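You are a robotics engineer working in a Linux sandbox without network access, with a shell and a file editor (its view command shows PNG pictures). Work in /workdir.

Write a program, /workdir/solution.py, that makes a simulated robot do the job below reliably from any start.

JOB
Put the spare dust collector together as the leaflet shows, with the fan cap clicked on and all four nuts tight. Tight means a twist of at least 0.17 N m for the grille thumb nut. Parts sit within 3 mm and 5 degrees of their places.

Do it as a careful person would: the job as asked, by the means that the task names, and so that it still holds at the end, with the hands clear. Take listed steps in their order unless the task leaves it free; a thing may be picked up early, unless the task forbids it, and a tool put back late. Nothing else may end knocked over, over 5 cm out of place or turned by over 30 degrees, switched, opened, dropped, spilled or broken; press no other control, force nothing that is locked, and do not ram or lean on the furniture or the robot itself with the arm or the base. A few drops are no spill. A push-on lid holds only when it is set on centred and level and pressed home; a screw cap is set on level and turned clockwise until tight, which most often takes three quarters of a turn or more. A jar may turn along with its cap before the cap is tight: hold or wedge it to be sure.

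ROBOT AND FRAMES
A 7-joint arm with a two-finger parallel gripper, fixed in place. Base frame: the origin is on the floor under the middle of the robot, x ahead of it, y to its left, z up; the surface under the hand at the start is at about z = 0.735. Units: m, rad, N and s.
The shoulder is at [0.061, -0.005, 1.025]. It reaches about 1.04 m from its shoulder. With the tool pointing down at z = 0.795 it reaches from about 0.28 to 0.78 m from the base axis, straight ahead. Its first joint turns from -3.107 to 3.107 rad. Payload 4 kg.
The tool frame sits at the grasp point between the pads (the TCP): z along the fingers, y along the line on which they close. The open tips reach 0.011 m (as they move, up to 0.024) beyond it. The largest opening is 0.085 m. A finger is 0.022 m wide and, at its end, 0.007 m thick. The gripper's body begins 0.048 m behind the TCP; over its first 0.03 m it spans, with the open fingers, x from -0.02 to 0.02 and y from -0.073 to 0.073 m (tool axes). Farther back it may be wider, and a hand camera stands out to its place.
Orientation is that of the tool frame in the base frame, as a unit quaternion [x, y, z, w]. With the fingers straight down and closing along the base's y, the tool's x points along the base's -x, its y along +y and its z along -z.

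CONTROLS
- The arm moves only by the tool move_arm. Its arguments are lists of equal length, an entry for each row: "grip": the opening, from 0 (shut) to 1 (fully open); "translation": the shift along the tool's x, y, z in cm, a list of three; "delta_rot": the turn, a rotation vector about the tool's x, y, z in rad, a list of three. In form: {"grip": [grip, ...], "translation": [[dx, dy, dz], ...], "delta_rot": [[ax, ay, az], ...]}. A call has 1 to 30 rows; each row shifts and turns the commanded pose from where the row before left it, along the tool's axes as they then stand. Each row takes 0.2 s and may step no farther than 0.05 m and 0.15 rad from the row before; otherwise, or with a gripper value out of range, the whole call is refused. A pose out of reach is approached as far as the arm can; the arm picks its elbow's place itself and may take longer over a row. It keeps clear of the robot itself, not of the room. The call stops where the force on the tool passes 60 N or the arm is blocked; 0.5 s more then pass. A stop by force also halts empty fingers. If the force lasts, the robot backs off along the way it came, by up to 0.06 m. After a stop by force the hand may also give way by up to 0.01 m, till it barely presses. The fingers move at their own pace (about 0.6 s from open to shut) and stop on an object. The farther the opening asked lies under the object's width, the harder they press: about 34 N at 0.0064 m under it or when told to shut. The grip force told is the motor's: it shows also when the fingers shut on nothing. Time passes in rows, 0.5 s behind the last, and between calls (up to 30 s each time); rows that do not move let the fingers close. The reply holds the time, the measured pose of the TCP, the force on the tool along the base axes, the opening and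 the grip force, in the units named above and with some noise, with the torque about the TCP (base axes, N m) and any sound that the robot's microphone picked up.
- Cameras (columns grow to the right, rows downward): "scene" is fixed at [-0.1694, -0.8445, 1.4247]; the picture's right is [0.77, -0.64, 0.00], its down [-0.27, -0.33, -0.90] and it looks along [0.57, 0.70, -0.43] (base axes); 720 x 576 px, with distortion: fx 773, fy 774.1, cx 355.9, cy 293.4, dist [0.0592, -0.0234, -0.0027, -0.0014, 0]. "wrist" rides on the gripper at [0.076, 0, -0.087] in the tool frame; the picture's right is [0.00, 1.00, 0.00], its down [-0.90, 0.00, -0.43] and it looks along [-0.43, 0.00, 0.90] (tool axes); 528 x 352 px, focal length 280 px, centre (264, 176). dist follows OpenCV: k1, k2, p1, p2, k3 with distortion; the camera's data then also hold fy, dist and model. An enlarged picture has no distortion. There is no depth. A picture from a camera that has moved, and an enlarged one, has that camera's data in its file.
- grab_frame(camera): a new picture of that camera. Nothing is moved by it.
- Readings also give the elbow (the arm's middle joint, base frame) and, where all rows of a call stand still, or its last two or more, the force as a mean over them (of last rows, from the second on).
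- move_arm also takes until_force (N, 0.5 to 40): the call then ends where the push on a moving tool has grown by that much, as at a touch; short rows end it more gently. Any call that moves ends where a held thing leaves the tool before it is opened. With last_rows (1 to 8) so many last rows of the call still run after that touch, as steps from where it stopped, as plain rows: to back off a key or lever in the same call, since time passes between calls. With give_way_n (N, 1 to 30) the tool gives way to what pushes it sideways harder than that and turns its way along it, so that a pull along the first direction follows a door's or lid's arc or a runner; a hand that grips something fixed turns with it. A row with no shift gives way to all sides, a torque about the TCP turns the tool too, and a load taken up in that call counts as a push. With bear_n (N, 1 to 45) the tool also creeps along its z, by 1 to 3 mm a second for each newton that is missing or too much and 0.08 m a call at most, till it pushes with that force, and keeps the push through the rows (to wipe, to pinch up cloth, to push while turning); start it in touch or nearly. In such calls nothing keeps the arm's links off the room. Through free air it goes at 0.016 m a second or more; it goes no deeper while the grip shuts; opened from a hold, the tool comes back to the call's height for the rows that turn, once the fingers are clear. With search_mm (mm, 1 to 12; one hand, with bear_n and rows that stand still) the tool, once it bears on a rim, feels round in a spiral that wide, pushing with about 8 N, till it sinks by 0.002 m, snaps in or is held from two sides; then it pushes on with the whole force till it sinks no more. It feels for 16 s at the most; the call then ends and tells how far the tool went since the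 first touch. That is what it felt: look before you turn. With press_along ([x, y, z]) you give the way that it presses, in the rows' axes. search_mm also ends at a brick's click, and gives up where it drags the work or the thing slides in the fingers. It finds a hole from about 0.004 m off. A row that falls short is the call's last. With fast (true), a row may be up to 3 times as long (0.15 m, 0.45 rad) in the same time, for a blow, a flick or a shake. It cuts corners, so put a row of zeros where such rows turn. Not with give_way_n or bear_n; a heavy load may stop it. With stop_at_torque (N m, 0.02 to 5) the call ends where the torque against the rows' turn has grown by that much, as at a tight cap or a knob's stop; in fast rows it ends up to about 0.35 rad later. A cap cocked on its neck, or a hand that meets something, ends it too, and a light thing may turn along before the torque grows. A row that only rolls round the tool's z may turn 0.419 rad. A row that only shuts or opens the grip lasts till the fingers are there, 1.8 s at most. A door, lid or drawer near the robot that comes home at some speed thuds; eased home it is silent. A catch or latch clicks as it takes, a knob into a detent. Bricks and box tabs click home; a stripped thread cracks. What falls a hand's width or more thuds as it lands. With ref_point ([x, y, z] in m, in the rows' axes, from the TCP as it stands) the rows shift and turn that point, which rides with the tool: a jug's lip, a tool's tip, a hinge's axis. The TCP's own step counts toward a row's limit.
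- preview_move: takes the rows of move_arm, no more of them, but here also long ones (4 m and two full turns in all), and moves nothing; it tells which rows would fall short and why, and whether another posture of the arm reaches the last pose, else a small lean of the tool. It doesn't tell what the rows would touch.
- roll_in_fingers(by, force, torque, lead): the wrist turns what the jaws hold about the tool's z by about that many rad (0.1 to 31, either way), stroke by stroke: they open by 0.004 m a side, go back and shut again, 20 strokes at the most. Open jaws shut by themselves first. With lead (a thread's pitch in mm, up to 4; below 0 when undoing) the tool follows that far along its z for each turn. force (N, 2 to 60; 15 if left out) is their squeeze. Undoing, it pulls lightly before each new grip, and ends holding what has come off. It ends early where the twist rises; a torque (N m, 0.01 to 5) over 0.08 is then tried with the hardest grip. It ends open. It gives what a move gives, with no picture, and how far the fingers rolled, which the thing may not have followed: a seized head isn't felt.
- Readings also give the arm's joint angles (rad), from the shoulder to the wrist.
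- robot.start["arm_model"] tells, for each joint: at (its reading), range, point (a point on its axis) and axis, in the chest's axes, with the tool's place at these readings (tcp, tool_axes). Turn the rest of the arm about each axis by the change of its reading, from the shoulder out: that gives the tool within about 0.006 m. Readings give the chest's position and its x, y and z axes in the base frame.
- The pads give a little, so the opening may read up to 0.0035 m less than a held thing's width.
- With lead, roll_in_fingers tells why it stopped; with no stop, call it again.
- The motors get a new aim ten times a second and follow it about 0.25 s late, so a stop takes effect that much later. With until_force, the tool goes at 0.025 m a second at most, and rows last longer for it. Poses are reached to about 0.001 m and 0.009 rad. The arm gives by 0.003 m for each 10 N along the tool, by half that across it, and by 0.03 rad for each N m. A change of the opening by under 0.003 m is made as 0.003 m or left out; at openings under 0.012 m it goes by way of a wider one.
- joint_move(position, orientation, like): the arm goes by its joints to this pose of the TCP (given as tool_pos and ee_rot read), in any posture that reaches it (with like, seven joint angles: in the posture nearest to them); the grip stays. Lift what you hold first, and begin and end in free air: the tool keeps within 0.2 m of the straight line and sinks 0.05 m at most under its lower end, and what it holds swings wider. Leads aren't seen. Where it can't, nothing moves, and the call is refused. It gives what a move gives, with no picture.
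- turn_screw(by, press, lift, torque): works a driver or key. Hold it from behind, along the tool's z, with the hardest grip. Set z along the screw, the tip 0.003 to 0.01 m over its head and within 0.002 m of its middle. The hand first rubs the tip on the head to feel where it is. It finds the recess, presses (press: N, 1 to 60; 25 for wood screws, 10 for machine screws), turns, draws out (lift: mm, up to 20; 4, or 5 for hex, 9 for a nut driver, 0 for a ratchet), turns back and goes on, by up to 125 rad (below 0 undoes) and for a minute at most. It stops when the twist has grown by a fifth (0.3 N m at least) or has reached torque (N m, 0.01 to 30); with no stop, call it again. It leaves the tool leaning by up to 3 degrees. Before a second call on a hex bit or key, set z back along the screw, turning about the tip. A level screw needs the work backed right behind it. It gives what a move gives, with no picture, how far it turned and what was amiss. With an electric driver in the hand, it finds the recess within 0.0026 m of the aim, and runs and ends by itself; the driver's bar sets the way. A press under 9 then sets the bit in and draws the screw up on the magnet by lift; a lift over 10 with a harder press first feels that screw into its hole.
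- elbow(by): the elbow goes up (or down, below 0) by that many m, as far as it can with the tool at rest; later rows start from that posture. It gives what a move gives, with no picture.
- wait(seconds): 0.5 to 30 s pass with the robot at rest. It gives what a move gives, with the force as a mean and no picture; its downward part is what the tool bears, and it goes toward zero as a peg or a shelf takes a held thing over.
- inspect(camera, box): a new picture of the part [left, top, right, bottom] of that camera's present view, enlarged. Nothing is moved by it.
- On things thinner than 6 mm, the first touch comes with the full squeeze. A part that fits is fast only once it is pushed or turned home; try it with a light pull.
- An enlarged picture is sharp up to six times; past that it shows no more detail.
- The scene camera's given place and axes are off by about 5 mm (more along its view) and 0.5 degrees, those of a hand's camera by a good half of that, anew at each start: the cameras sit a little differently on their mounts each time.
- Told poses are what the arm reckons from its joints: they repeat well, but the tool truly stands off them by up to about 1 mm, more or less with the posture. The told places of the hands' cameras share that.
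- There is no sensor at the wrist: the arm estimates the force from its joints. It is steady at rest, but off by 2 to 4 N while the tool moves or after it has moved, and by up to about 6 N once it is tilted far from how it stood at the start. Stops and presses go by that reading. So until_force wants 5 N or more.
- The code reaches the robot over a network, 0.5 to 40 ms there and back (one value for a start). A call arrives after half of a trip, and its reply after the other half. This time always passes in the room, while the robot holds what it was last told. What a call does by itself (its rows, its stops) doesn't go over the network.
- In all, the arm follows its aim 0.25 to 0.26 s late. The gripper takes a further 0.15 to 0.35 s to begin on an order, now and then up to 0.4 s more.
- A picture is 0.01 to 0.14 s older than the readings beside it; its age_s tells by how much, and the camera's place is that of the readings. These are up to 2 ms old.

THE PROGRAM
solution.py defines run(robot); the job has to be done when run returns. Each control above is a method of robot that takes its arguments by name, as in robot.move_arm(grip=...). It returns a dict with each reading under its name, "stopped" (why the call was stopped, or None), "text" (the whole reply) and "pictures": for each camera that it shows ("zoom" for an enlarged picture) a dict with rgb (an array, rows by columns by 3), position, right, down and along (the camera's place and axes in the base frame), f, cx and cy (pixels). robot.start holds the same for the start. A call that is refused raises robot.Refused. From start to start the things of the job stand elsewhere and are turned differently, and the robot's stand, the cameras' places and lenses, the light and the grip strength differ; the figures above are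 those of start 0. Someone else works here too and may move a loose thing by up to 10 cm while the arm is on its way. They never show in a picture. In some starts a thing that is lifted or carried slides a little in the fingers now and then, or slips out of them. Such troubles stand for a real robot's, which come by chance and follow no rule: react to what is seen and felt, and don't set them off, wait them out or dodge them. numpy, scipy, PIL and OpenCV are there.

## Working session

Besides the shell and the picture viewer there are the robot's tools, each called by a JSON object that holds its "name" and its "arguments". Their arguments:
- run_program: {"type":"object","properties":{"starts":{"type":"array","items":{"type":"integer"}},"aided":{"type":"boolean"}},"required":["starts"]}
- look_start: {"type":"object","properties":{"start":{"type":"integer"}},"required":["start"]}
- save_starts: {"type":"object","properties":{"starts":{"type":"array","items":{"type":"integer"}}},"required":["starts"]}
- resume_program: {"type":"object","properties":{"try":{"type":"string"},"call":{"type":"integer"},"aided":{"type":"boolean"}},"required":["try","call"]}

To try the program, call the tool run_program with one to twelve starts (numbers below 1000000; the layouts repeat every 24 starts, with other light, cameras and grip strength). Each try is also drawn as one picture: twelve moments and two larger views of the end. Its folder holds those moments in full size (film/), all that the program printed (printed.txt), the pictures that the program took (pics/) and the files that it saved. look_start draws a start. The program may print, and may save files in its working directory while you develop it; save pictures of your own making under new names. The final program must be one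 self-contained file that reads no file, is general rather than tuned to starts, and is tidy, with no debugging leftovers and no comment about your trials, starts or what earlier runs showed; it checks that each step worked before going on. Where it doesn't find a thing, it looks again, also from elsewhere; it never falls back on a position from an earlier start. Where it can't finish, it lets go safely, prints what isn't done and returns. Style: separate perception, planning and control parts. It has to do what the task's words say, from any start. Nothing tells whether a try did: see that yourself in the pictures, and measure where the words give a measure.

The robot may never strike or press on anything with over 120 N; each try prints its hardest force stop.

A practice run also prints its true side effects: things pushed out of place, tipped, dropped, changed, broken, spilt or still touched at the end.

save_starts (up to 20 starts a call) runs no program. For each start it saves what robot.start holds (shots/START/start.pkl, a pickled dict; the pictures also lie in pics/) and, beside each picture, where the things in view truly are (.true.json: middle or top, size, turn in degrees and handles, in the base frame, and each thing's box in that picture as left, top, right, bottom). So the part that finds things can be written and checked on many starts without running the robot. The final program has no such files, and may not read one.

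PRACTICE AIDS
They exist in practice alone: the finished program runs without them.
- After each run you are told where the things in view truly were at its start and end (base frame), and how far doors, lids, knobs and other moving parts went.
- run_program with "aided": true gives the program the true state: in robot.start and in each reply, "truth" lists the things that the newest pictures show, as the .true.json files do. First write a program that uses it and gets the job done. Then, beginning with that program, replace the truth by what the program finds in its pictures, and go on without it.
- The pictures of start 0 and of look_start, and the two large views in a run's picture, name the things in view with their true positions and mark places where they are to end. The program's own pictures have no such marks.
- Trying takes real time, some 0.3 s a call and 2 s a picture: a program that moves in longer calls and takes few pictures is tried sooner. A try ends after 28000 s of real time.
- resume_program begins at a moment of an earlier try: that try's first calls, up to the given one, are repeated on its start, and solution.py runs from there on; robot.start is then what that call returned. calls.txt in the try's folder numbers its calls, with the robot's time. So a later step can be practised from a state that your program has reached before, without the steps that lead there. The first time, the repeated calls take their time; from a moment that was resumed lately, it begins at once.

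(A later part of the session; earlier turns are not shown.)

```bash
cd /workdir; sed -n 14,60p runs/018_start16/log.txt | cut -c1-250; ls runs/018_start16 | grep -v "^[mv][0-9]"; sed -n 100,120p runs/018_start16/calls.txt | cut -c1-250
```

```text
#61 t92 r165   match v61 motor: sup 0.90 share 0.83 d [ 0.21 -0.02 -0.2 ] [-0.63  0.02  0.17] surprise 0.9 [362.4 443.0 19.6 y22.3 t0.4]
#63 t96 r172   match v63 motor: sup 0.93 share 0.83 d [-0.03 -0.05 -0.1 ] [-0.31  0.36 -0.03] surprise 0.7 [551.4 261.2 110.1 y-37.5 t0.5]
#64 t96 r173   match v64 housing: sup 0.82 share 0.70 d [ 0.28 -0.09 -0.33] [-0.15 -0.05 -0.03] surprise 0.8 [550.8 261.0 -0.4 y-37.8 t0.1]
#67 t98 r179   match v67 housing: sup 0.89 share 0.53 d [ 0.05 -0.58  0.14] [ 0.16  0.25 -0.06] surprise 1.2 [550.6 260.6 -0.2 y-37.9 t0.3]
#69 t102 r188 lower left 0.4 F [-1.  -0.7  4. ] lateral [ 0.38 -0.05]
#72 t105 r194   match v72 motor: sup 0.97 share 0.87 d [0.21 0.47 0.34] [0.16 0.07 0.02] surprise 0.7 [550.9 261.1 11.7 y-37.8 t0.3]
#72 t105 r194 fit DONE motor [550.8 260.9 11.4 y-37.8 t0.1] TRUE [551. 261.  33.] foot 11 yaw 52.0 tilt 0
#74 t108 r199   match v74 fan wheel: sup 0.78 share 1.00 d [ 1.8  -1.08  0.22] [-0.25  0.61 -0.4 ] surprise 0.8 [679.6 479.4 5.1 y12.0 t0.3]
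#77 t111 r205   match v77 fan wheel: sup 0.73 share 0.78 d [ 0.57  0.24 -0.73] [ 0.4  -0.08  0.04] surprise 3.4 [680.2 479.7 4.4 y12.1 t0.6]
#78 t113 r210 take fan wheel pitch 15 skew 0 at [0. 0.] w 26.0 ff 33.3 in-hand offset [ 0.1   0.03 -0.15] [ 0.02 -0.07  0.  ] q [ 0.78  1.26  0.4   0.6  -0.38  1.07 -0.08]
#80 t114 r215   match v80 fan wheel: sup 0.65 share 0.65 d [ 0.4  -0.03 -0.6 ] [ 0.01 -0.75  0.09] surprise 2.1 [679.9 479.4 24.3 y12.1 t0.7]
#82 t117 r222   match v82 fan wheel: sup 0.59 share 0.65 d [-0.16 -0.07 -0.68] [-0.38  1.18 -0.07] surprise 2.5 [551.2 261.0 110.3 y13.7 t1.2]
#82 t117 r223   match v82 fan wheel: sup 0.56 share 0.65 d [ 0.09  0.1  -0.  ] [-0.86  1.44  0.07] surprise 3.0 [551.4 261.1 111.0 y13.9 t1.6]
#83 t117 r224   match v83 motor: sup 0.95 share 0.17 d [ 0.56 -0.21  2.04] [-0.04 -0.16  0.97] surprise 1.6 [551.4 260.7 13.4 y-36.8 t0.1]
#86 t120 r230   match v86 motor: sup 1.00 share 0.07 d [0.33 0.1  1.81] [-0.28 -0.61 -1.44] surprise 2.0 [551.6 260.6 13.5 y-38.0 t0.5]
#88 t123 r239 lower left -0.9 F [ 0.5 -0.7  1.7] lateral [0.13 0.78]
#91 t126 r244   match v91 fan wheel: sup 0.66 share 0.85 d [0.33 1.55 0.09] [-0.26 -0.22  0.03] surprise 2.2 [551.6 262.0 32.1 y-37.5 t0.2]
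#91 t126 r244 fit DONE fan wheel [551.5 261.8 31.9 y-37.6 t0.0] TRUE [551. 260.  39.] foot 31 yaw -88.0 tilt 0
#93 t131 r253   match v93 fan cap: sup 0.90 share 1.00 d [-0.21  0.01  0.28] [-0.3  -0.03 -0.01] surprise 0.2 [509.1 437.4 4.4 y-0.0 t0.4]
#96 t135 r259   match v96 fan cap: sup 0.93 share 1.00 d [0.04 0.1  0.85] [ 0.27  0.06 -0.03] surprise 0.9 [509.2 437.6 5.1 y-0.0 t0.2]
#97 t136 r262 take fan cap pitch 0 skew 0 at [0. 0.] w 18.7 ff 23.8 in-hand offset [0.24 0.   1.12] [-0.    0.04  0.  ] q [ 0.99  1.06  0.49  1.11 -0.49  1.07 -0.48]
#99 t138 r266   match v99 fan cap: sup 1.00 share 0.51 d [-0.56 -0.11 -1.48] [-0.04  1.44  0.01] surprise 1.8 [508.9 437.6 25.0 y-0.1 t1.4]
#101 t140 r273   match v101 fan cap: sup 1.00 share 0.51 d [-0.58 -0.21 -0.97] [-0.4   1.22 -0.01] surprise 1.2 [550.3 260.1 110.7 y22.2 t1.5]
#102 t140 r274   match v102 motor: sup 0.89 share 0.30 d [ 0.03  0.87 -0.32] [-0.2   0.57 -0.3 ] surprise 1.1 [551.1 261.3 11.7 y-38.0 t0.6]
#105 t142 r279   match v105 motor: sup 0.83 share 0.17 d [-0.33 -0.21 -1.4 ] [-0.31  0.48  0.62] surprise 2.1 [550.8 261.0 10.5 y-37.4 t0.6]
#107 t145 r288    TEXT stopped in row 8: the force on the tool changed by as much as was asked; the commanded pose now lies on the row's line, as far along as the tool got F [ 1.5 -0.6  1.1] w 18.7
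#107 t145 r288 lower left 2.7 F [ 1.5 -0.6  1.1] lateral [0.33 0.13]
#114 t158 r322    TEXT stopped in row 13: the force on the tool changed by as much as was asked; the commanded pose now lies on the row's line, as far along as the tool got F [ 0.4 -0.6  1.6] w 0.0
#116 t163 r336 click False
#116 t163 r336 fit SETBACK the fan cap did not click
#116 t163 r336 put_back 
#120 t166 r342   match v120 fan cap: sup 0.87 share 1.00 d [-0.38 -0.09 -0.97] [0.09 0.07 0.1 ] surprise 0.3 [551.3 261.3 50.0 y22.3 t0.2]
#120 t166 r342 confirm True fan cap [551.3 261.3 50.3 y22.2 t0.3] TRUE [552. 261.  55.] foot 50 yaw 123.0 tilt 0
#122 t173 r355   match v122 fan cap: sup 0.98 share 1.00 d [0.72 0.1  0.59] [0.45 0.07 0.  ] surprise 0.4 [552.1 261.4 50.9 y22.2 t0.3]
#125 t176 r359   match v125 fan cap: sup 0.96 share 1.00 d [-0.67 -0.9  -1.03] [ 0.35  0.11 -0.02] surprise 2.9 [551.4 260.5 49.7 y22.2 t0.3]
#126 t177 r362 take fan cap pitch 0 skew 0 at [0. 0.] w 18.7 ff 25.9 in-hand offset [0.21 0.36 0.43] [ 0.21 -0.12  0.  ] q [ 0.56  0.82  0.14  1.41 -0.13  0.93  1.04]
#128 t178 r365   match v128 fan cap: sup 1.00 share 0.53 d [-0.12 -1.26 -1.57] [-1.4   0.89 -0.05] surprise 1.9 [552.0 260.2 69.8 y22.2 t1.5]
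#130 t181 r374   match v130 fan cap: sup 1.00 share 0.52 d [-0.89 -0.36 -1.27] [ 0.2   1.34 -0.05] surprise 1.5 [550.6 261.2 109.8 y-37.6 t1.8]
#131 t181 r374   match v131 motor: sup 0.67 share 0.24 d [-0.11 -0.43 -1.05] [-0.38  0.53 -0.15] surprise 1.6 [551.0 260.7 10.2 y-37.7 t0.7]
#134 t183 r380   match v134 motor: sup 0.58 share 0.18 d [-0.71 -0.41 -0.79] [-0.09  0.22  0.18] surprise 1.1 [550.6 260.5 10.1 y-37.5 t0.4]
#136 t186 r390    TEXT stopped in row 8: the force on the tool changed by as much as was asked; the commanded pose now lies on the row's line, as far along as the tool got F [ 0.3 -0.9  2. ] w 18.7
#136 t186 r390 lower left 3.6 F [ 0.3 -0.9  2. ] lateral [0.46 0.08]
#143 t200 r428    TEXT stopped in row 15: the force on the tool changed by as much as was asked; the commanded pose now lies on the row's line, as far along as the tool got F [-0.1  0.3  1.1] w 0.0
#145 t205 r443 click False
#145 t205 r443 fit SETBACK the fan cap did not click
#145 t205 r443 put_back 
#149 t210 r450   match v149 fan cap: sup 0.94 share 1.00 d [-0.62  0.71 -1.18] [1.67 0.07 0.18] surprise 1.1 [550.9 261.5 50.0 y-37.2 t1.7]
calls.txt
film
film.png
log.txt
pics
printed.txt
scene.pkl
solution.py
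100 140.0 s move_arm
101 140.0 s inspect
102 140.1 s inspect
103 140.9 s move_arm
104 142.1 s move_arm
105 142.1 s inspect
106 142.9 s move_arm
107 145.3 s move_arm
108 148.4 s move_arm
109 150.1 s move_arm
110 151.8 s move_arm
111 153.1 s move_arm
112 154.2 s move_arm
113 154.9 s move_arm
114 158.0 s move_arm
115 161.5 s move_arm
116 162.8 s move_arm
117 164.1 s move_arm
118 165.4 s move_arm
119 166.5 s move_arm
120 166.5 s inspect
```

```bash
cd /workdir; for s in 4 20 21 12; do echo == $s; grep -n "fan cap\|click\|heard\|force on the tool" runs/018_start$s/log.txt | cut -c1-230 | head -16; done
```

```text
== 4
35:#104 t151 r283   match v104 fan cap: sup 0.94 share 1.00 d [ 0.15  0.65 -1.13] [-0.   -0.19 -0.05] surprise 0.5 [400.5 429.3 0.7 y-0.1 t0.3]
36:#107 t155 r290   match v107 fan cap: sup 0.97 share 1.00 d [-0.22 -0.05 -0.29] [ 0.02 -0.03 -0.05] surprise 0.4 [400.3 429.3 0.7 y-0.1 t0.2]
37:#108 t156 r292 take fan cap pitch 0 skew 0 at [0. 0.] w 18.8 ff 20.3 in-hand offset [-0.74 -0.43 -0.04] [ 0.02 -0.03 -0.  ] q [ 0.63  0.95 -0.5   1.45  0.53  0.87 -0.78]
38:#110 t158 r296   match v110 fan cap: sup 1.00 share 0.52 d [-0.16 -0.15 -0.35] [-0.41  0.88 -0.01] surprise 0.6 [400.2 429.2 20.4 y-0.2 t0.8]
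39:#112 t161 r306   match v112 fan cap: sup 1.00 share 0.52 d [-0.21 -0.06 -0.29] [-0.04  0.75 -0.01] surprise 0.5 [626.8 224.2 110.4 y-15.8 t0.4]
42:#118 t166 r322    TEXT heard: snap / stopped in row 8: the force on the tool changed by as much as was asked; the commanded pose now lies on the row's line, as far along as the tool got F [-0.1  0.2 -1. ] w 18.8
44:#127 t184 r367 click False
45:#127 t184 r367 fit SETBACK the fan cap did not click
47:#131 t188 r373   match v131 fan cap: sup 0.95 share 1.00 d [0.38 0.13 0.13] [-0.82 -0.87 -0.22] surprise 0.7 [627.0 224.7 49.4 y-16.0 t1.5]
48:#131 t188 r373 confirm True fan cap [626.9 224.7 49.4 y-15.9 t0.4] TRUE [627. 225.  54.] foot 49 yaw -105.0 tilt 0
49:#133 t194 r386   match v133 fan cap: sup 0.94 share 1.00 d [-0.33  0.06 -0.33] [ 0.1  -0.07  0.08] surprise 0.2 [626.6 224.8 49.1 y-15.8 t0.5]
50:#136 t197 r390   match v136 fan cap: sup 0.96 share 1.00 d [0.13 0.12 0.21] [-0.04  0.11 -0.01] surprise 0.7 [626.7 224.9 49.3 y-15.8 t0.3]
51:#137 t198 r393 take fan cap pitch 0 skew 0 at [0. 0.] w 18.8 ff 21.7 in-hand offset [-0.    0.    0.47] [ 0.   -0.01 -0.  ] q [ 0.21  0.96 -0.36  1.16  0.34  1.07 -0.87]
52:#139 t199 r397   match v139 fan cap: sup 1.00 share 0.51 d [-0.22 -0.01 -0.49] [0.13 0.85 0.  ] surprise 0.7 [626.5 224.5 68.8 y-15.9 t0.6]
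53:#141 t202 r404   match v141 fan cap: sup 1.00 share 0.51 d [-0.17 -0.05 -0.27] [0.   0.29 0.05] surprise 0.3 [626.7 224.7 110.4 y13.8 t0.3]
56:#146 t208 r428   match v146 fan cap: sup 1.00 share 0.51 d [-0.15 -0.05 -0.23] [0.04 0.27 0.04] surprise 0.3 [625.6 223.7 110.3 y13.8 t0.3]
== 20
21:#78 t124 r230    TEXT stopped in row 10: the force on the tool changed by as much as was asked; the commanded pose now lies on the row's line, as far along as the tool got F [-1.  -2.1 -1.7] w 39.9
25:#84 t129 r242    TEXT stopped in row 10: the force on the tool changed by as much as was asked; the commanded pose now lies on the row's line, as far along as the tool got F [-0.2 -3.4  0.1] w 39.9
29:#90 t134 r254    TEXT stopped in row 8: the force on the tool changed by as much as was asked; the commanded pose now lies on the row's line, as far along as the tool got F [-1.7 -3.1  0.7] w 39.9
43:#115 t162 r316    TEXT stopped in row 14: the force on the tool changed by as much as was asked; the commanded pose now lies on the row's line, as far along as the tool got F [-0.6 -1.7  1.1] w 26.0
47:#120 t168 r327   match v120 fan cap: sup 0.92 share 1.00 d [-0.58 -0.14 -0.02] [ 0.2  -0.17 -0.06] surprise 0.3 [342.2 530.9 0.4 y-8.6 t0.4]
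48:#123 t173 r333   match v123 fan cap: sup 0.97 share 1.00 d [-0.18 -0.31 -0.06] [-0.35 -0.22  0.04] surprise 1.0 [342.1 530.5 0.3 y-8.5 t0.3]
49:#124 t174 r336 take fan cap pitch 0 skew 0 at [0. 0.] w 18.9 ff 19.2 in-hand offset [1.13 1.13 0.42] [-0.07  0.07  0.  ] q [ 0.88  1.02 -0.42  1.23  0.44  0.97 -0.72]
50:#126 t175 r339   match v126 fan cap: sup 1.00 share 0.53 d [-0.13 -0.65 -0.78] [-0.72  0.74  0.01] surprise 1.4 [342.3 530.2 20.8 y-8.3 t0.9]
51:#128 t178 r348   match v128 fan cap: sup 1.00 share 0.53 d [-0.29 -0.34 -0.63] [-0.55  0.44  0.01] surprise 0.8 [611.2 304.5 109.9 y-2.2 t1.0]
55:#141 t197 r401    TEXT stopped in row 14: the force on the tool changed by as much as was asked; the commanded pose now lies on the row's line, as far along as the tool got F [-1.3 -2.   1.1] w 0.0
56:#143 t202 r418 click False
57:#143 t202 r418 fit SETBACK the fan cap did not click
59:#147 t206 r424   match v147 fan cap: sup 0.90 share 1.00 d [-0.39 -0.58  0.08] [ 1.71 -0.1  -1.16] surprise 1.1 [612.7 305.5 50.5 y-3.3 t1.6]
60:#147 t206 r424 confirm True fan cap [612.7 305.4 50.5 y-2.7 t0.3] TRUE [613. 306.  55.] foot 50 yaw -87.0 tilt 0
61:#149 t212 r438   match v149 fan cap: sup 0.98 share 1.00 d [ 0.23  0.22 -0.5 ] [ 0.22 -0.18 -0.08] surprise 0.3 [612.9 305.6 50.0 y-2.8 t0.3]
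62:#152 t215 r443   match v152 fan cap: sup 0.93 share 1.00 d [-0.34 -0.31 -0.01] [ 0.25 -0.26 -0.91] surprise 1.2 [612.6 305.3 50.1 y-3.7 t0.3]
== 21
36:#93 t142 r262    TEXT stopped in row 12: the force on the tool changed by as much as was asked; the commanded pose now lies on the row's line, as far along as the tool got F [ 1.3 -1.1  2.6] w 25.9
40:#98 t149 r275   match v98 fan cap: sup 0.95 share 1.00 d [-0.18  0.58 -0.13] [ 0.11 -0.01  0.04] surprise 0.2 [455.7 508.8 0.6 y6.9 t0.2]
41:#101 t154 r281   match v101 fan cap: sup 0.94 share 1.00 d [ 0.02 -0.17  0.26] [ 0.03  0.09 -0.  ] surprise 0.8 [455.7 508.7 0.9 y6.9 t0.1]
42:#102 t155 r283 take fan cap pitch 0 skew 0 at [0. 0.] w 18.9 ff 26.5 in-hand offset [-0.05 -0.01  1.37] [ 0.02 -0.08 -0.  ] q [ 0.94  1.07  0.08  1.01 -0.08  1.06 -0.48]
43:#104 t156 r287   match v104 fan cap: sup 1.00 share 0.51 d [-0.35  0.31 -0.32] [-0.55  1.29  0.  ] surprise 1.2 [455.2 508.7 20.8 y7.1 t1.3]
44:#106 t160 r296   match v106 fan cap: sup 0.96 share 0.52 d [-0.16  0.01 -0.18] [-0.11  0.97  0.  ] surprise 0.6 [615.7 79.9 110.9 y4.6 t1.0]
48:#114 t170 r327    TEXT heard: snap F [-4.9 -1.8 22.5] w 18.9
49:#116 t172 r333 click True
50:#117 t172 r334   match v117 fan cap: sup 0.94 share 1.00 d [0.96 0.32 1.  ] [-0.23 -0.12  0.01] surprise 1.1 [615.7 79.8 49.2 y2.7 t0.4]
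51:#117 t172 r334 fit DONE fan cap [615.2 79.7 48.1 y2.7 t0.2] TRUE [617.  80.  54.] foot 48 yaw -39.0 tilt 0
165:#349 t547 r1209    TEXT stopped in row 9: the force on the tool changed by as much as was asked; the commanded pose now lies on the row's line, as far along as the tool got F [1.6 2.1 0.2] w 24.3
169:#355 t552 r1223    TEXT stopped in row 7: the force on the tool changed by as much as was asked; the commanded pose now lies on the row's line, as far along as the tool got F [-2.9 -1.   1.3] w 24.3
203:#431 t713 r1729    TEXT stopped in row 9: the force on the tool changed by as much as was asked; the commanded pose now lies on the row's line, as far along as the tool got F [-0.3 -0.7  1.1] w 24.3
207:#437 t718 r1740    TEXT stopped in row 6: the force on the tool changed by as much as was asked; the commanded pose now lies on the row's line, as far along as the tool got F [-0.9  1.5  2.3] w 24.3
211:#443 t723 r1753    TEXT stopped in row 9: the force on the tool changed by as much as was asked; the commanded pose now lies on the row's line, as far along as the tool got F [0.5 1.1 0.8] w 24.3
215:#449 t727 r1766    TEXT stopped in row 6: the force on the tool changed by as much as was asked; the commanded pose now lies on the row's line, as far along as the tool got F [-0.3  0.9  1.2] w 24.3
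== 12
17:#63 t99 r183    TEXT stopped in row 9: the force on the tool changed by as much as was asked; the commanded pose now lies on the row's line, as far along as the tool got F [ 0.2  0.2 -0.3] w 40.0
21:#69 t105 r196    TEXT stopped in row 10: the force on the tool changed by as much as was asked; the commanded pose now lies on the row's line, as far along as the tool got F [-0.3 -1.2  2.2] w 40.0
25:#75 t110 r210    TEXT stopped in row 11: the force on the tool changed by as much as was asked; the commanded pose now lies on the row's line, as far along as the tool got F [-0.5 -0.4  0.2] w 40.0
29:#81 t116 r223    TEXT stopped in row 10: the force on the tool changed by as much as was asked; the commanded pose now lies on the row's line, as far along as the tool got F [ 0.4 -0.8  1.5] w 40.0
33:#87 t122 r237    TEXT stopped in row 11: the force on the tool changed by as much as was asked; the commanded pose now lies on the row's line, as far along as the tool got F [ 2.2  0.2 -4.3] w 40.0
59:#127 t171 r328   match v127 fan cap: sup 0.88 share 1.00 d [0.93 0.09 0.27] [ 0.34 -0.16  0.03] surprise 0.4 [361.6 365.4 0.7 y-6.0 t0.2]
60:#130 t176 r334   match v130 fan cap: sup 0.95 share 1.00 d [ 0.06  0.15 -0.14] [0.17 0.06 0.01] surprise 0.7 [361.6 365.5 0.5 y-6.0 t0.1]
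61:#131 t178 r337 take fan cap pitch 0 skew 0 at [0. 0.] w 18.8 ff 38.0 in-hand offset [ 0.61  0.35 -0.33] [ 0.05 -0.09 -0.  ] q [ 0.63  0.81 -0.38  1.74  0.45  0.68 -0.85]
62:#133 t179 r341   match v133 fan cap: sup 1.00 share 0.52 d [-1.14 -0.62 -0.1 ] [-0.31  1.03 -0.02] surprise 3.3 [361.3 365.0 21.2 y-5.9 t1.1]
63:#135 t182 r350   match v135 fan cap: sup 1.00 share 0.52 d [-0.75 -0.28 -0.76] [-0.19  0.64 -0.  ] surprise 1.5 [618.4 215.7 109.9 y-10.5 t0.7]
67:#142 t190 r371    TEXT heard: snap F [-3.7 -1.  16. ] w 18.8
68:#144 t192 r376 click True
69:#145 t192 r377   match v145 fan cap: sup 0.99 share 1.00 d [ 0.32 -0.02 -0.65] [0.11 0.07 0.01] surprise 0.5 [620.0 217.6 49.0 y-10.0 t0.1]
70:#145 t192 r377 fit DONE fan cap [620.1 217.6 49.4 y-10.0 t0.1] TRUE [620. 218.  54.] foot 48 yaw -168.0 tilt 0
112:#225 t305 r607    TEXT stopped in row 9: the force on the tool changed by as much as was asked; the commanded pose now lies on the row's line, as far along as the tool got F [0.3 0.9 1.2] w 3.2
```

```bash
cd /workdir; sed -n 9,58p runs/018_start12/log.txt | cut -c1-200 | sed 's/the force on the tool changed by as much as was asked; the commanded pose now lies on the row.s line, as far along as the tool got/FORCE/'; cat dev/phys2.py | head -20
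```

```text
#47 t74 r134 bring_housing_near [619.8 218.0 -0.1 y19.6 t0.1]
#49 t82 r146   match v49 motor: sup 0.98 share 1.00 d [ 1.27  0.11 -0.54] [0.01 0.1  0.24] surprise 0.5 [382.6 564.7 0.2 y14.6 t0.2]
#52 t86 r152   match v52 motor: sup 0.94 share 1.00 d [-0.1  -0.1   0.16] [-0.37  0.1  -0.07] surprise 0.9 [382.5 564.4 0.4 y14.6 t0.5]
#53 t88 r155 take motor pitch 0 skew 0 at [0. 0.] w 40.0 ff 37.3 in-hand offset [-0.    0.34 -0.72] [-0.04  0.   -0.  ] q [ 0.81  1.18 -0.64  0.95  0.64  1.19  0.46]
#55 t89 r159   match v55 motor: sup 0.95 share 0.83 d [0.04 0.01 0.06] [-0.29 -0.06 -0.34] surprise 0.5 [383.2 564.6 20.6 y14.3 t0.4]
#57 t93 r168   match v57 motor: sup 0.92 share 0.83 d [ 0.01 -0.03  0.03] [-0.08  0.21 -0.23] surprise 0.4 [619.2 216.7 111.8 y-70.8 t0.7]
#58 t93 r169   match v58 housing: sup 0.90 share 0.69 d [ 0.03 -0.2  -0.13] [-0.02  0.03 -0.  ] surprise 0.3 [619.8 217.8 -0.2 y19.6 t0.1]
#61 t96 r175   match v61 housing: sup 0.87 share 0.55 d [0.21 0.04 0.24] [ 0.1   0.11 -0.03] surprise 0.7 [619.9 218.0 0.1 y19.6 t0.2]
#63 t99 r183    TEXT stopped in row 9: FORCE F [ 0.2  0.2 -0.3] w 40.0
#63 t99 r183 lower left 5.0 F [ 0.2  0.2 -0.3] lateral [0.36 0.  ]
#65 t100 r186   match v65 motor: sup 0.93 share 0.83 d [ 0.05 -0.03  0.12] [-0.1   0.23 -0.08] surprise 0.5 [620.0 217.5 41.2 y-70.2 t0.4]
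#66 t100 r187   match v66 housing: sup 0.90 share 0.56 d [-0.02  0.04 -0.04] [0.06 0.08 0.  ] surprise 0.4 [619.9 218.0 -0.0 y19.6 t0.2]
#69 t105 r196    TEXT stopped in row 10: FORCE F [-0.3 -1.2  2.2] w 40.0
#69 t105 r196 lower left 5.1 F [-0.3 -1.2  2.2] lateral [0.5  0.41]
#71 t106 r199   match v71 motor: sup 0.93 share 0.83 d [ 0.05 -0.04  0.11] [-0.03  0.18 -0.05] surprise 0.5 [620.0 217.6 41.5 y-70.7 t0.4]
#72 t106 r200   match v72 housing: sup 0.85 share 0.55 d [-0.06  0.05  0.03] [ 0.09  0.04 -0.01] surprise 0.4 [619.8 218.1 0.0 y19.6 t0.2]
#75 t110 r210    TEXT stopped in row 11: FORCE F [-0.5 -0.4  0.2] w 40.0
#75 t110 r210 lower left 5.2 F [-0.5 -0.4  0.2] lateral [-0.05 -0.05]
#77 t112 r213   match v77 motor: sup 0.93 share 0.83 d [ 0.04 -0.03  0.09] [-0.08  0.11  0.  ] surprise 0.4 [621.1 217.8 42.0 y-70.2 t0.4]
#78 t112 r214   match v78 housing: sup 0.83 share 0.55 d [ 0.27 -0.19 -0.08] [ 0.05  0.03 -0.01] surprise 0.3 [620.1 218.0 -0.1 y19.6 t0.2]
#81 t116 r223    TEXT stopped in row 10: FORCE F [ 0.4 -0.8  1.5] w 40.0
#81 t116 r223 lower left 5.0 F [ 0.4 -0.8  1.5] lateral [ 0.59 -0.02]
#83 t117 r226   match v83 motor: sup 0.94 share 0.83 d [ 0.03 -0.03  0.08] [-0.1   0.12  0.03] surprise 0.4 [619.5 218.4 42.4 y-70.6 t0.5]
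#84 t117 r227   match v84 housing: sup 0.86 share 0.55 d [-0.43 -0.06  0.43] [0.04 0.04 0.01] surprise 0.8 [619.6 217.9 0.4 y19.6 t0.2]
#87 t122 r237    TEXT stopped in row 11: FORCE F [ 2.2  0.2 -4.3] w 40.0
#87 t122 r237 lower left 1.7 F [ 2.2  0.2 -4.3] lateral [0.52 0.65]
#90 t124 r243   match v90 motor: sup 0.95 share 0.89 d [-0.35 -0.49  2.63] [-0.04 -0.76 -0.11] surprise 1.6 [619.6 217.4 14.4 y19.7 t0.6]
#90 t124 r243 fit DONE motor [619.0 217.3 13.2 y19.8 t0.0] TRUE [620. 218.  35.] foot 14 yaw -70.0 tilt 1
#92 t128 r247   match v92 fan wheel: sup 0.76 share 0.97 d [0.6  0.02 0.7 ] [-0.54  0.23 -0.1 ] surprise 0.4 [633.0 424.0 5.5 y30.6 t0.1]
#95 t131 r253   match v95 fan wheel: sup 0.70 share 0.83 d [-0.1   0.23 -1.44] [ 0.27 -0.16 -0.13] surprise 3.1 [633.0 424.3 4.0 y30.5 t0.2]
#96 t133 r255    TEXT stopped in row 1: the held thing left the tool; the commanded pose is now the measured one F [0.14 0.31 1.55] w 16.0
#96 t133 r255 take fan wheel pitch 2 skew 0 at [0. 0.] w 16.0 ff 0.1 in-hand offset [ 0.61 -0.16 -4.64] [-0.05 -0.2   0.  ] q [ 0.56  1.25 -0.31  0.57  0.31  1.31 -0.47]
#98 t134 r258   match v98 fan wheel: sup 0.25 share 0.79 d [  2.89   2.48 -13.1 ] [ 1.63 -6.52  4.94] surprise 33.5 [637.6 426.4 13.5 y35.3 t6.7]
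#98 t134 r259   match v98 fan wheel: sup 0.73 share 0.82 d [  0.27   3.56 -22.28] [-0.49  0.11  7.49] surprise 49.6 [634.0 427.1 4.2 y37.8 t0.4]
#98 t134 r259 fit SETBACK the fan wheel has left the fingers
#98 t134 r259 put_back 
#102 t139 r265   match v102 fan wheel: sup 0.58 share 1.00 d [ 0.15  3.08 -7.21] [0.16 2.21 7.44] surprise 3.3 [633.6 426.7 19.3 y37.8 t2.4]
#102 t139 r265 confirm False fan wheel [633.7 423.6 26.5 y30.3 t0.3] TRUE [635. 429.  12.] foot 4 yaw 90.0 tilt 0
#106 t144 r273   match v106 fan wheel: sup 0.77 share 1.00 d [0.91 0.51 2.3 ] [-0.24  0.55 -0.27] surprise 0.8 [634.0 426.9 6.7 y37.7 t0.4]
#106 t144 r273 confirm True fan wheel [634.0 426.9 6.6 y37.7 t0.3] TRUE [635. 429.  12.] foot 4 yaw 90.0 tilt 0
#108 t148 r279   match v108 fan wheel: sup 0.73 share 1.00 d [ 0.26  0.13 -0.31] [ 0.15 -0.11  0.05] surprise 0.2 [634.3 427.1 6.3 y37.8 t0.2]
#111 t152 r284   match v111 fan wheel: sup 0.70 share 0.80 d [ 0.52  0.33 -0.9 ] [ 0.07 -0.16 -0.12] surprise 3.7 [634.8 427.4 5.4 y37.7 t0.1]
#112 t154 r288 take fan wheel pitch 4 skew 0 at [0. 0.] w 26.0 ff 37.0 in-hand offset [ 0.05 -0.01 -0.96] [-0.04 -0.17 -0.  ] q [ 0.55  1.24 -0.36  0.63  0.37  1.25 -0.38]
#114 t155 r292   match v114 fan wheel: sup 0.69 share 0.72 d [-0.14 -0.21 -1.63] [ 0.19 -0.25 -0.09] surprise 3.3 [634.1 426.2 23.8 y37.8 t0.3]
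#116 t158 r300   match v116 fan wheel: sup 0.64 share 0.72 d [ 0.08 -0.04 -0.23] [ 0.39 -0.03 -0.11] surprise 1.2 [619.2 216.7 110.9 y19.8 t0.4]
#117 t158 r300   match v117 motor: sup 0.89 share 0.30 d [0.26 0.25 0.83] [-0.19 -0.53 -1.95] surprise 1.5 [619.4 217.5 14.0 y17.9 t0.6]
#120 t160 r305   match v120 motor: sup 1.00 share 0.17 d [ 0.13 -0.18  0.69] [ 0.   -0.56  1.79] surprise 1.5 [619.4 217.3 14.1 y19.8 t0.6]
#122 t165 r316 lower left -0.7 F [ 1.  -0.2  1.9] lateral [0.34 0.27]
#125 t167 r321   match v125 fan wheel: sup 0.73 share 0.88 d [-0.28  0.16 -1.91] [-0.22 -0.08  0.15] surprise 0.9 [618.8 217.4 31.8 y19.7 t0.3]
#125 t167 r321 fit DONE fan wheel [619.1 217.5 32.7 y19.6 t0.2] TRUE [621. 219.  40.] foot 31 yaw 72.0 tilt 0

def run(robot):
    arm=Arm(robot); scene=Scene(); obs=Observer(arm,scene); hand=Hand(arm,scene,obs); reach=arm.reach
    arm.mount=Pose(np.array([1.39,3.9,1.68])*MM,turn(np.array([-3.66,-1.66,0.62])*MM)); arm.opening=arm.width
    H=Part(HOUSING,Pose.flat(0.6232,0.0647,TABLE,math.radians(2.3)),spread(1,1)); G=Part(GRILLE,H.pose.raised(0.084),spread(1,1)); H.fitted=G.fitted=True
    nut=Part(NUT,Pose.flat(0.576,-0.2037,0.739,math.radians(-88.6)),spread(1,1))
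    scene.parts=[H,G,nut]
    seat=G.pose@Pose(np.array([61,61,3])*MM)
    T=plan_transfer(scene,reach,nut,[seat@Pose(R=yawed(k*math.pi/6)) for k in range(12)],0.024,False,lambda t,g:0)
    hand.take(nut,T.grasp)
    def spun(tool,spin): return Pose(tool.p,reach.orientation(tool.p,np.zeros(3),spin))
    tool=hand.tool_for(T.place); place=T.place.turned([0,0,2.6-reach.lean_and_spin(tool)[1]]); local=G.pose.inverse()@place
    hand.carry(place.raised(0.024)); hand.check_held()
    obs.follow_assembly(G,[arm.picture(G.pose(G.kind.skin),5*MM)])
    place=G.pose@local
    arm.follow([hand.tool_for(place.raised(0.024))]); arm.follow([hand.tool_for(place.raised(0.017))])
    left=hand.lower(place,[0.0115,0.006])
    def st(tag): say(tag,'spin %.2f'%reach.lean_and_spin(arm.pose)[1],'p',(arm.pose.p-place.p)*1000,'F',arm.force,'M',arm.moment,'w %.1f'%(arm.width*1000),DEV['reply']['finger_force'],'q',arm.joints)
    def look():
        v=arm.picture(nut.pose(nut.kind.skin),8*MM)
```

```bash
cd /workdir; cat > tools/log.sh <<'EOF'
#!/bin/bash
# usage: log.sh run from to
sed -n "${2:-1},${3:-9999}p" /workdir/runs/$1/log.txt | sed 's/the force on the tool changed by as much as was asked; the commanded pose now lies on the row.s line, as far along as the tool got/FORCE/; s/ r[0-9]* / /; s/  */ /g; s/\[ /[/g; s/ \]/]/g' | cut -c1-${4:-190}
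EOF
chmod +x tools/log.sh; tools/log.sh 018_start20 13 46; grep -n "60" runs/018_start20/log.txt | grep TEXT | cut -c1-300
```

```text
#62 t104 bring_housing_near [612.6 305.2 0.0 y-152.1 t0.0]
#64 t107 match v64 motor: sup 0.91 share 1.00 d [-0.5 -0.9 1.34] [0.02 -0.15 0.16] surprise 0.7 [542.5 534.4 4.1 y5.6 t0.4]
#67 t111 match v67 motor: sup 0.82 share 1.00 d [0.08 0.28 0.41] [-0.7 -0.15 -0.31] surprise 1.4 [542.6 534.4 4.4 y5.3 t0.3]
#68 t113 take motor pitch 4 skew 0 at [0. 0.] w 39.9 ff 25.7 in-hand offset [0. 0. 0.38] [-0.28 0. -0.] q [0.67 1.31 -0.65 0.56 0.59 1.31 0.68]
#70 t114 match v70 motor: sup 0.93 share 0.83 d [0.4 0.2 -0.4] [-0.68 -0.29 -0.32] surprise 1.7 [543.5 534.7 24.5 y5.4 t0.8]
#72 t117 match v72 motor: sup 0.93 share 0.83 d [0.1 -0.03 -0.08] [-0.25 0.36 -0.07] surprise 0.8 [612.9 304.7 111.5 y-62.0 t0.7]
#73 t117 match v73 housing: sup 0.87 share 0.65 d [-0.04 0.11 -0.03] [-0.06 0.06 0.05] surprise 0.3 [612.5 305.3 -0.0 y-152.0 t0.1]
#76 t120 match v76 housing: sup 0.87 share 0.55 d [-0.04 0.07 -0.01] [-0.03 0.1 -0.01] surprise 0.4 [612.4 305.4 -0.0 y-152.0 t0.1]
#78 t124 TEXT stopped in row 10: FORCE F [-1. -2.1 -1.7] w 39.9
#78 t124 lower left 4.3 F [-1. -2.1 -1.7] lateral [-0.21 0.22]
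#80 t124 match v80 motor: sup 0.92 share 0.83 d [0.06 -0.02 0.02] [-0.25 0.29 -0.11] surprise 0.6 [612.5 305.3 42.2 y-62.1 t0.4]
#81 t124 match v81 housing: sup 0.85 share 0.56 d [-0.08 -0.39 -0.04] [0.06 0.18 -0.03] surprise 0.7 [612.2 305.1 -0.1 y-152.1 t0.2]
#84 t129 TEXT stopped in row 10: FORCE F [-0.2 -3.4 0.1] w 39.9
#84 t129 lower left 4.3 F [-0.2 -3.4 0.1] lateral [0.23 0.27]
#86 t130 match v86 motor: sup 0.92 share 0.83 d [0.05 -0.01 0.02] [-0.19 0.23 -0.06] surprise 0.5 [612.4 304.7 42.2 y-62.5 t0.4]
#87 t130 match v87 housing: sup 0.84 share 0.56 d [0.09 0.26 -0.05] [-0.01 0.1 0.02] surprise 0.4 [612.3 305.3 -0.1 y-152.0 t0.2]
#90 t134 TEXT stopped in row 8: FORCE F [-1.7 -3.1 0.7] w 39.9
#90 t134 lower left 5.6 F [-1.7 -3.1 0.7] lateral [0.16 -0.41]
#92 t135 match v92 motor: sup 0.91 share 0.83 d [0.04 -0.01 -0.01] [-0.15 0.15 -0.04] surprise 0.4 [614.3 305.4 41.8 y-62.0 t0.4]
#93 t135 match v93 housing: sup 0.85 share 0.56 d [-0.13 -0.32 -0.05] [-0.02 -0.01 0.01] surprise 0.2 [612.3 305.0 -0.2 y-152.0 t0.2]
#96 t140 lower left 0.1 F [1.1 -3. 3.5] lateral [0.43 -0.25]
#99 t143 match v99 motor: sup 0.91 share 0.85 d [0.32 0.97 0.34] [-0.16 -0.3 -0.09] surprise 1.4 [612.7 305.9 11.7 y-152.1 t0.2]
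#99 t143 fit DONE motor [612.5 305.8 11.4 y-152.0 t0.1] TRUE [613. 307. 33.] foot 11 yaw -152.0 tilt 0
#101 t146 match v101 fan wheel: sup 0.71 share 0.91 d [0.01 -0.23 0.7] [-0.35 -0.06 -0.11] surprise 0.3 [649.0 581.2 5.2 y1.4 t0.3]
#104 t150 match v104 fan wheel: sup 0.68 share 0.77 d [0.19 0.19 0.32] [0.14 0.31 0.04] surprise 1.3 [649.2 581.4 5.5 y1.4 t0.1]
#105 t151 take fan wheel pitch 25 skew 0 at [0. 0.] w 26.0 ff 25.1 in-hand offset [-0.13 -0.13 0.54] [-0.2 0.2 0.] q [0.65 1.26 -0.45 0.69 0.54 0.81 -0.18]
#107 t152 match v107 fan wheel: sup 0.67 share 0.68 d [0.41 -0.1 0.08] [-0.06 -0.1 -0.26] surprise 1.1 [649.6 580.9 26.0 y1.3 t0.5]
#109 t156 match v109 fan wheel: sup 0.70 share 0.68 d [0.07 -0.05 -0.79] [0.29 0.52 0.07] surprise 2.0 [612.3 305.1 110.3 y2.4 t0.4]
#110 t156 match v110 motor: sup 1.00 share 0.13 d [0.03 0.03 -0.8] [-0.19 0.01 -0.37] surprise 0.9 [612.5 305.8 10.6 y-152.4 t0.3]
#113 t158 match v113 motor: sup 0.93 share 0.09 d [-0.24 -0.2 -1.57] [-0.77 -0.59 0.29] surprise 2.0 [612.6 305.4 9.6 y-152.1 t1.0]
#115 t162 TEXT stopped in row 14: FORCE F [-0.6 -1.7 1.1] w 26.0
#115 t162 lower left 1.6 F [-0.6 -1.7 1.1] lateral [0.55 0.81]
#118 t165 match v118 fan wheel: sup 0.67 share 0.78 d [0.84 0.58 2.49] [-0.18 0.57 0.1] surprise 1.8 [613.2 306.3 33.3 y-152.4 t0.7]
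#118 t165 fit DONE fan wheel [613.1 306.2 31.9 y-152.5 t0.4] TRUE [613. 305. 39.] foot 31 yaw -49.0 tilt 0
70:#165 t229 r492    TEXT stops so far: 1, the hardest at 60 N / stopped in row 6: the force on the tool passed its limit at 60 N (the readings are from after the stop); the commanded pose is now the measured one F [-0.6 -1.4  0.3] w 18.9
71:#166 t230 r495    TEXT stops so far: 1, the hardest at 60 N F [-0.71 -1.4   0.3 ] w 25.2
72:#167 t232 r497    TEXT stops so far: 1, the hardest at 60 N F [-0.5 -1.4 -1.9] w 25.2
73:#168 t233 r499    TEXT stops so far: 1, the hardest at 60 N F [-0.8  -1.41 -0.82] w 0.0
74:#169 t234 r500    TEXT stops so far: 1, the hardest at 60 N F [-0.5 -2.1 -0.5] w 0.0
75:#170 t237 r507    TEXT stops so far: 1, the hardest at 60 N / stopped in row 14: the force on the tool changed by as much as was asked; the commanded pose now lies on the row's line, as far along as the tool got F [-0.9 -2.1  0. ] w 0.0
76:#171 t241 r517    TEXT stops so far: 1, the hardest at 60 N F [-7.5 -6.3 20.5] w 0.0
77:#172 t242 r519    TEXT stops so far: 1, the hardest at 60 N F [-0.7 -2.3  0. ] w 0.0
81:#173 t243 r521    TEXT stops so far: 1, the hardest at 60 N F [ 0.2 -0.6 -0.1] w 0.0
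82:#174 t245 r522    TEXT stops so far: 1, the hardest at 60 N F [ 0.06 -0.71 -0.18] w 50.4
83:#175 t246 r523    TEXT stops so far: 1, the hardest at 60 N F [-0.7 -1.4  0. ] w 50.4
86:#177 t253 r534    TEXT stops so far: 1, the hardest at 60 N F [-0.2 -1.6 -0.3] w 31.5
88:#179 t254 r536    TEXT stops so far: 1, the hardest at 60 N F [-1.1 -1.7 -1.1] w 31.5
89:#180 t255 r538    TEXT stops so far: 1, the hardest at 60 N F [-1.2 -1.6  0.8] w 31.5
91:#182 t257 r542    TEXT stops so far: 1, the hardest at 60 N F [-1.48 -2.13  0.42] w 18.9
93:#183 t258 r545    TEXT stops so far: 1, the hardest at 60 N F [-0.4 -1.7 -1.2] w 18.9
95:#185 t260 r550    TEXT stops so far: 1, the hardest at 60 N F [-0.6 -1.7  0.5] w 18.9
98:#188 t261 r553    TEXT stops so far: 1, the hardest at 60 N F [-0.8 -1.6  0.3] w 18.9
99:#189 t262 r556    TEXT stops so far: 1, the hardest at 60 N F [-0.8 -2.   0.3] w 18.9
101:#191 t263 r558    TEXT stops so far: 1, the hardest at 60 N F [-0.7 -1.7 -0.3] w 18.9
102:#192 t266 r562    TEXT stops so far: 1, the hardest at 60 N / stopped in row 8: the force on the tool changed by as much as was asked; the commanded pose now lies on the row's line, as far along as the tool got F [-1.3 -1.8  1.6] w 18.9
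104:#193 t269 r572    TEXT stops so far: 1, the hardest at 60 N F [-7.2 -5.  19.6] w 18.9
105:#194 t270 r577    TEXT stops so far: 1, the hardest at 60 N F [-6.2 -4.2 20.8] w 18.9
106:#195 t272 r581    TEXT stops so far: 1, the hardest at 60 N F [-1.3  -2.45  0.75] w 25.2
107:#196 t273 r583    TEXT stops so far: 1, the hardest at 60 N F [-1.4 -3.2 -1. ] w 25.2
108:#197 t274 r584    TEXT stops so far: 1, the hardest at 60 N F [-1.25 -2.37 -0.51] w 0.0
109:#198 t275 r585    TEXT stops so far: 1, the hardest at 60 N F [ 0.8 -1.9  0.7] w 0.0
110:#199 t278 r590    TEXT stops so far: 1, the hardest at 60 N / stopped in row 14: the force on the tool changed by as much as was asked; the commanded pose now lies on the row's line, as far along as the tool got F [ 0.3 -1.8  1.9] w 0.0
111:#200 t282 r599    TEXT stops so far: 1, the hardest at 60 N F [-6.9 -6.5 23.3] w 0.0
112:#201 t283 r601    TEXT stops so far: 1, the hardest at 60 N F [ 0.5 -1.8 -1.5] w 0.0
116:#202 t285 r603    TEXT stops so far: 1, the hardest at 60 N F [-0.4 -1.3 -0.6] w 0.0
117:#203 t286 r604    TEXT stops so far: 1, the hardest at 60 N F [-0.25 -1.28 -0.92] w 50.4
118:#204 t287 r605    TEXT stops so far: 1, the hardest at 60 N F [-1.  -1.6  0.2] w 50.4
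121:#206 t292 r615    TEXT stops so far: 1, the hardest at 60 N F [-0.1 -1.8 -0.1] w 31.5
123:#208 t294 r617    TEXT stops so far: 1, the hardest at 60 N F [-0.5 -1.5 -0.7] w 31.5
124:#209 t295 r618    TEXT stops so far: 1, the hardest at 60 N F [-0.9 -1.5 -0.7] w 31.5
126:#211 t297 r621    TEXT stops so far: 1, the hardest at 60 N F [-0.95 -1.51 -0.59] w 18.9
128:#212 t298 r624    TEXT stops so far: 1, the hardest at 60 N F [-1.  -2.3 -0.2] w 18.9
130:#214 t300 r629    TEXT stops so far: 1, the hardest at 60 N F [-1.4 -2.8  0.2] w 18.9
133:#217 t301 r632    TEXT stops so far: 1, the hardest at 60 N F [-1.  -3.  -0.2] w 18.9
134:#218 t302 r634    TEXT stops so far: 1, the hardest at 60 N F [-0.1 -1.4 -0.4] w 18.9
136:#220 t303 r636    TEXT stops so far: 1, the hardest at 60 N F [-1.2 -1.   0. ] w 18.9
137:#221 t305 r641    TEXT stops so far: 1, the hardest at 60 N F [-2.9 -2.4  6.3] w 18.9
139:#222 t307 r650    TEXT stops so far: 1, the hardest at 60 N F [-7.2 -4.1 17.8] w 18.9
140:#223 t309 r656    TEXT stops so far: 1, the hardest at 60 N F [-5.3 -4.9 19.5] w 18.9
141:#224 t310 r660    TEXT stops so far: 1, the hardest at 60 N F [-1.14 -1.87  1.09] w 25.2
142:#225 t312 r662    TEXT stops so far: 1, the hardest at 60 N F [-0.3 -1.8 -0.7] w 25.2
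143:#226 t313 r663    TEXT stops so far: 1, the hardest at 60 N F [-0.77 -2.02 -0.58] w 0.0
144:#227 t314 r664    TEXT stops so far: 1, the hardest at 60 N F [-1.4 -3.3 -0.1] w 0.0
145:#228 t317 r670    TEXT stops so far: 1, the hardest at 60 N / stopped in row 14: the force on the tool changed by as much as was asked; the commanded pose now lies on the row's line, as far along as the tool got F [-2.1 -2.7  0.9] w 0.0
146:#229 t320 r682    TEXT stops so far: 1, the hardest at 60 N F [-9.3 -7.2 22.3] w 0.0
147:#230 t322 r685    TEXT stops so far: 1, the hardest at 60 N F [ 0.1 -1.4  0.2] w 0.0
151:#231 t323 r687    TEXT stops so far: 1, the hardest at 60 N F [-0.5 -2.9 -0.6] w 0.0
152:#232 t325 r688    TEXT stops so far: 1, the hardest at 60 N F [-0.32 -2.69 -0.76] w 49.6
153:#233 t326 r689    TEXT stops so far: 1, the hardest at 60 N F [-0.4 -1.9 -0.2] w 49.6
156:#235 t332 r700    TEXT stops so far: 1, the hardest at 60 N F [-0.4 -3.   0.3] w 31.5
158:#237 t333 r702    TEXT stops so far: 1, the hardest at 60 N F [-1.1 -1.8 -1. ] w 31.5
159:#238 t335 r703    TEXT stops so far: 1, the hardest at 60 N F [-0.2 -1.7  0.1] w 31.5
161:#240 t336 r707    TEXT stops so far: 1, the hardest at 60 N F [-0.61 -1.72  0.14] w 18.9
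163:#241 t337 r709    TEXT stops so far: 1, the hardest at 60 N F [ 0.3 -2.  -1.6] w 18.9
165:#243 t339 r713    TEXT stops so far: 1, the hardest at 60 N F [-1.1 -2.4 -1.6] w 18.9
168:#246 t340 r716    TEXT stops so far: 1, the hardest at 60 N F [-0.8 -2.6 -1.4] w 18.9
169:#247 t341 r718    TEXT stops so far: 1, the hardest at 60 N F [-0.7 -2.4  0.4] w 18.9
171:#249 t342 r720    TEXT stops so far: 1, the hardest at 60 N F [ 0.1 -2.7 -0.2] w 18.9
172:#250 t345 r726    TEXT stops so far: 1, the hardest at 60 N / stopped in row 10: the force on the tool changed by as much as was asked; the commanded pose now lies on the row's line, as far along as the tool got F [-0.2 -3.3  1.1] w 18.9
174:#251 t348 r735    TEXT stops so far: 1, the hardest at 60 N F [-4.9 -5.4 18.6] w 18.9
175:#252 t350 r740    TEXT stops so far: 1, the hardest at 60 N F [-4.1 -4.8 19.4] w 18.9
176:#253 t351 r743    TEXT stops so far: 1, the hardest at 60 N F [-0.71 -3.04  0.59] w 25.2
177:#254 t353 r745    TEXT stops so far: 1, the hardest at 60 N F [-0.7 -2.8 -1.1] w 25.2
178:#255 t354 r746    TEXT stops so far: 1, the hardest at 60 N F [-0.76 -3.31 -0.84] w 0.0
179:#256 t354 r747    TEXT stops so far: 1, the hardest at 60 N F [-0.4 -2.5  0.3] w 0.0
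180:#257 t358 r753    TEXT stops so far: 1, the hardest at 60 N / stopped in row 14: the force on the tool changed by as much as was asked; the commanded pose now lies on the row's line, as far along as the tool got F [-0.6 -2.1  1.2] w 0.0
181:#258 t361 r762    TEXT stops so far: 1, the hardest at 60 N F [-8.1 -6.7 22.5] w 0.0
182:#259 t363 r764    TEXT stops so far: 1, the hardest at 60 N F [-1.2 -1.8 -0.4] w 0.0
186:#260 t364 r765    TEXT stops so far: 1, the hardest at 60 N F [-1.   -1.89 -0.46] w 35.9
187:#261 t365 r767    TEXT stops so far: 1, the hardest at 60 N F [ 0.1 -2.1 -1.5] w 35.9
188:#262 t370 r770    TEXT stops so far: 1, the hardest at 60 N F [-0.5 -2.4 -0.4] w 35.9
```

```bash
cd /workdir; tools/log.sh 018_start20 52 56; sed -n 128,136p runs/018_start20/calls.txt; cat > dev/phys3.py <<'EOF'
import numpy as np, time
from scipy.spatial.transform import Rotation
np.set_printoptions(suppress=True,linewidth=200,precision=2)
LOG=open('log.txt','w')
def run(robot):
    try: go(robot)
    except Exception:
        import traceback; print(traceback.format_exc(),file=LOG,flush=True)
def go(robot):
    S={'r':robot.start}; p0=np.array(robot.start['tool_pos']); w=robot.start['width']
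    G={'g':(w-0.008)/0.0851}
    def mv(tag,d,n=1,still=0,**o):
        R=Rotation.from_quat(S['r']['ee_rot']).as_matrix()
        t=(R.T@np.array(d,float)/10/n).tolist()
        r=robot.move_arm(grip=[G['g']]*(n+still),translation=[t]*n+[[0,0,0]]*still,delta_rot=[[0,0,0]]*(n+still),**o); S['r']=r
        extra=[l for l in r['text'].split('\n') if l.split(':')[0] not in('t','tool_pos','ee_rot','wrist_force','moment','width','finger_force','joint angles','elbow','chest position','chest axes','mean force',"joints allow a turn about the tool's z of",'stops so far')]
        print(tag,'t%.1f'%r['t'],(np.array(r['tool_pos'])-p0)*1000,'F',np.array(r.get('mean force',r['wrist_force'])),'w %.1f'%(r['width']*1000),r['finger_force'],' / '.join(extra)[:300],file=LOG,flush=True)
    if w>0.03:
        for off in ((0,0),(0.8,0),(-0.8,0),(0,0.8),(0,-0.8)):
            mv('OFF%s'%(off,),[*off,0],1,2)
            mv('d',[0,0,-6],3,2)
            for k in range(7): mv('d',[0,0,-1.5],1,2)
            mv('up',[0,0,16.5],4,0); mv('back',[-off[0],-off[1],0],1,0)
    else:
        for f in (12,20,30): mv('bear%d'%f,[0,0,0],10,0,bear_n=f)
        mv('rest',[0,0,0],3)
        G['g']=0.3; mv('open',[0,0,0]); mv('up',[0,0,25],3); G['g']=0; mv('shut',[0,0,0])
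        robot.inspect(camera='wrist',box=[150,100,390,260])
        mv('touch',[0,0,-25],25,until_force=8)
        for k in range(5): mv('d',[0,0,-3],2,2)
        mv('up',[0,0,15],5,2)
        for f in (20,32,45): mv('bear%d'%f,[0,0,0],15,0,bear_n=f)
        mv('up',[0,0,40],5,2)
        robot.inspect(camera='wrist',box=[150,100,390,260])
EOF
cp dev/phys3.py solution.py
```

```text
#129 t178 match v129 motor: sup 0.90 share 0.23 d [0.32 0.49 0.84] [-0.01 0.73 0.21] surprise 1.5 [612.5 306.2 11.7 y-152.1 t0.8]
#132 t181 match v132 motor: sup 0.88 share 0.17 d [-0.02 -0.45 -0.97] [-0.35 0.1 0.02] surprise 1.4 [612.5 305.5 10.1 y-152.1 t0.5]
#134 t184 lower left 2.8 F [-2.1 -2.3 6.5] lateral [0.25 0.06]
#141 t197 TEXT stopped in row 14: FORCE F [-1.3 -2. 1.1] w 0.0
#143 t202 click False
128 178.5 s inspect
129 178.7 s inspect
130 179.5 s move_arm
131 180.6 s move_arm
132 180.6 s inspect
133 181.4 s move_arm
134 183.9 s move_arm
135 186.2 s move_arm
136 187.9 s move_arm
```

{"name": "resume_program", "arguments": {"try": "018_start12", "call": 62}}

```text
start 12: the program ran to its end; ended at 160 s after 55 calls; force stops 0; side effects: dc motor is still touched; picture: runs/019_start12/film.png
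truly, at the start (base frame, m): dust collector housing middle [0.62, 0.219, 0.784], turned 20.0 degrees; fan motor middle [0.382, 0.565, 0.757], turned 15.0 degrees; fan wheel middle [0.634, 0.426, 0.747], turned 83.0 degrees; spacer sleeve middle [0.778, 0.065, 0.76], turned 123.0 degrees; spacer sleeve middle [0.586, 0.012, 0.764], turned -60.0 degrees; spacer sleeve middle [0.756, 0.141, 0.76], turned 33.0 degrees; spacer sleeve middle [0.757, -0.059, 0.764], turned -139.0 degrees; filter frame middle [0.695, 0.598, 0.75], turned -90.0 degrees; pleated filter middle [0.567, 0.644, 0.747], turned 9.0 degrees; pleated filter middle [0.551, -0.25, 0.747], turned -11.0 degrees; slotted grille middle [0.781, -0.228, 0.754], turned 67.0 degrees; wrist rest middle [0.763, 0.432, 0.751], turned -90.0 degrees; fan cap middle [0.362, 0.366, 0.74], turned -163.0 degrees; grille thumb nut middle [0.534, 0.062, 0.742], turned 94.0 degrees; grille thumb nut middle [0.578, -0.037, 0.746], turned -155.0 degrees; grille thumb nut middle [0.416, -0.201, 0.742], turned 123.0 degrees
truly, at the end (base frame, m): dust collector housing middle [0.62, 0.218, 0.784], turned 20.0 degrees; fan motor middle [0.621, 0.217, 0.782], turned -70.0 degrees; fan wheel middle [0.634, 0.426, 0.747], turned 83.0 degrees; spacer sleeve middle [0.778, 0.065, 0.76], turned 123.0 degrees; spacer sleeve middle [0.586, 0.012, 0.764], turned -60.0 degrees; spacer sleeve middle [0.756, 0.141, 0.76], turned 33.0 degrees; spacer sleeve middle [0.757, -0.059, 0.764], turned -139.0 degrees; filter frame middle [0.695, 0.598, 0.75], turned -90.0 degrees; pleated filter middle [0.567, 0.644, 0.747], turned 9.0 degrees; pleated filter middle [0.551, -0.25, 0.747], turned -11.0 degrees; slotted grille middle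 [0.781, -0.228, 0.754], turned 67.0 degrees; wrist rest middle [0.763, 0.432, 0.751], turned -90.0 degrees; fan cap middle [0.362, 0.366, 0.74], turned -163.0 degrees; grille thumb nut middle [0.534, 0.062, 0.742], turned 94.0 degrees; grille thumb nut middle [0.578, -0.037, 0.746], turned -155.0 degrees; grille thumb nut middle [0.416, -0.201, 0.742], turned 123.0 degrees
```

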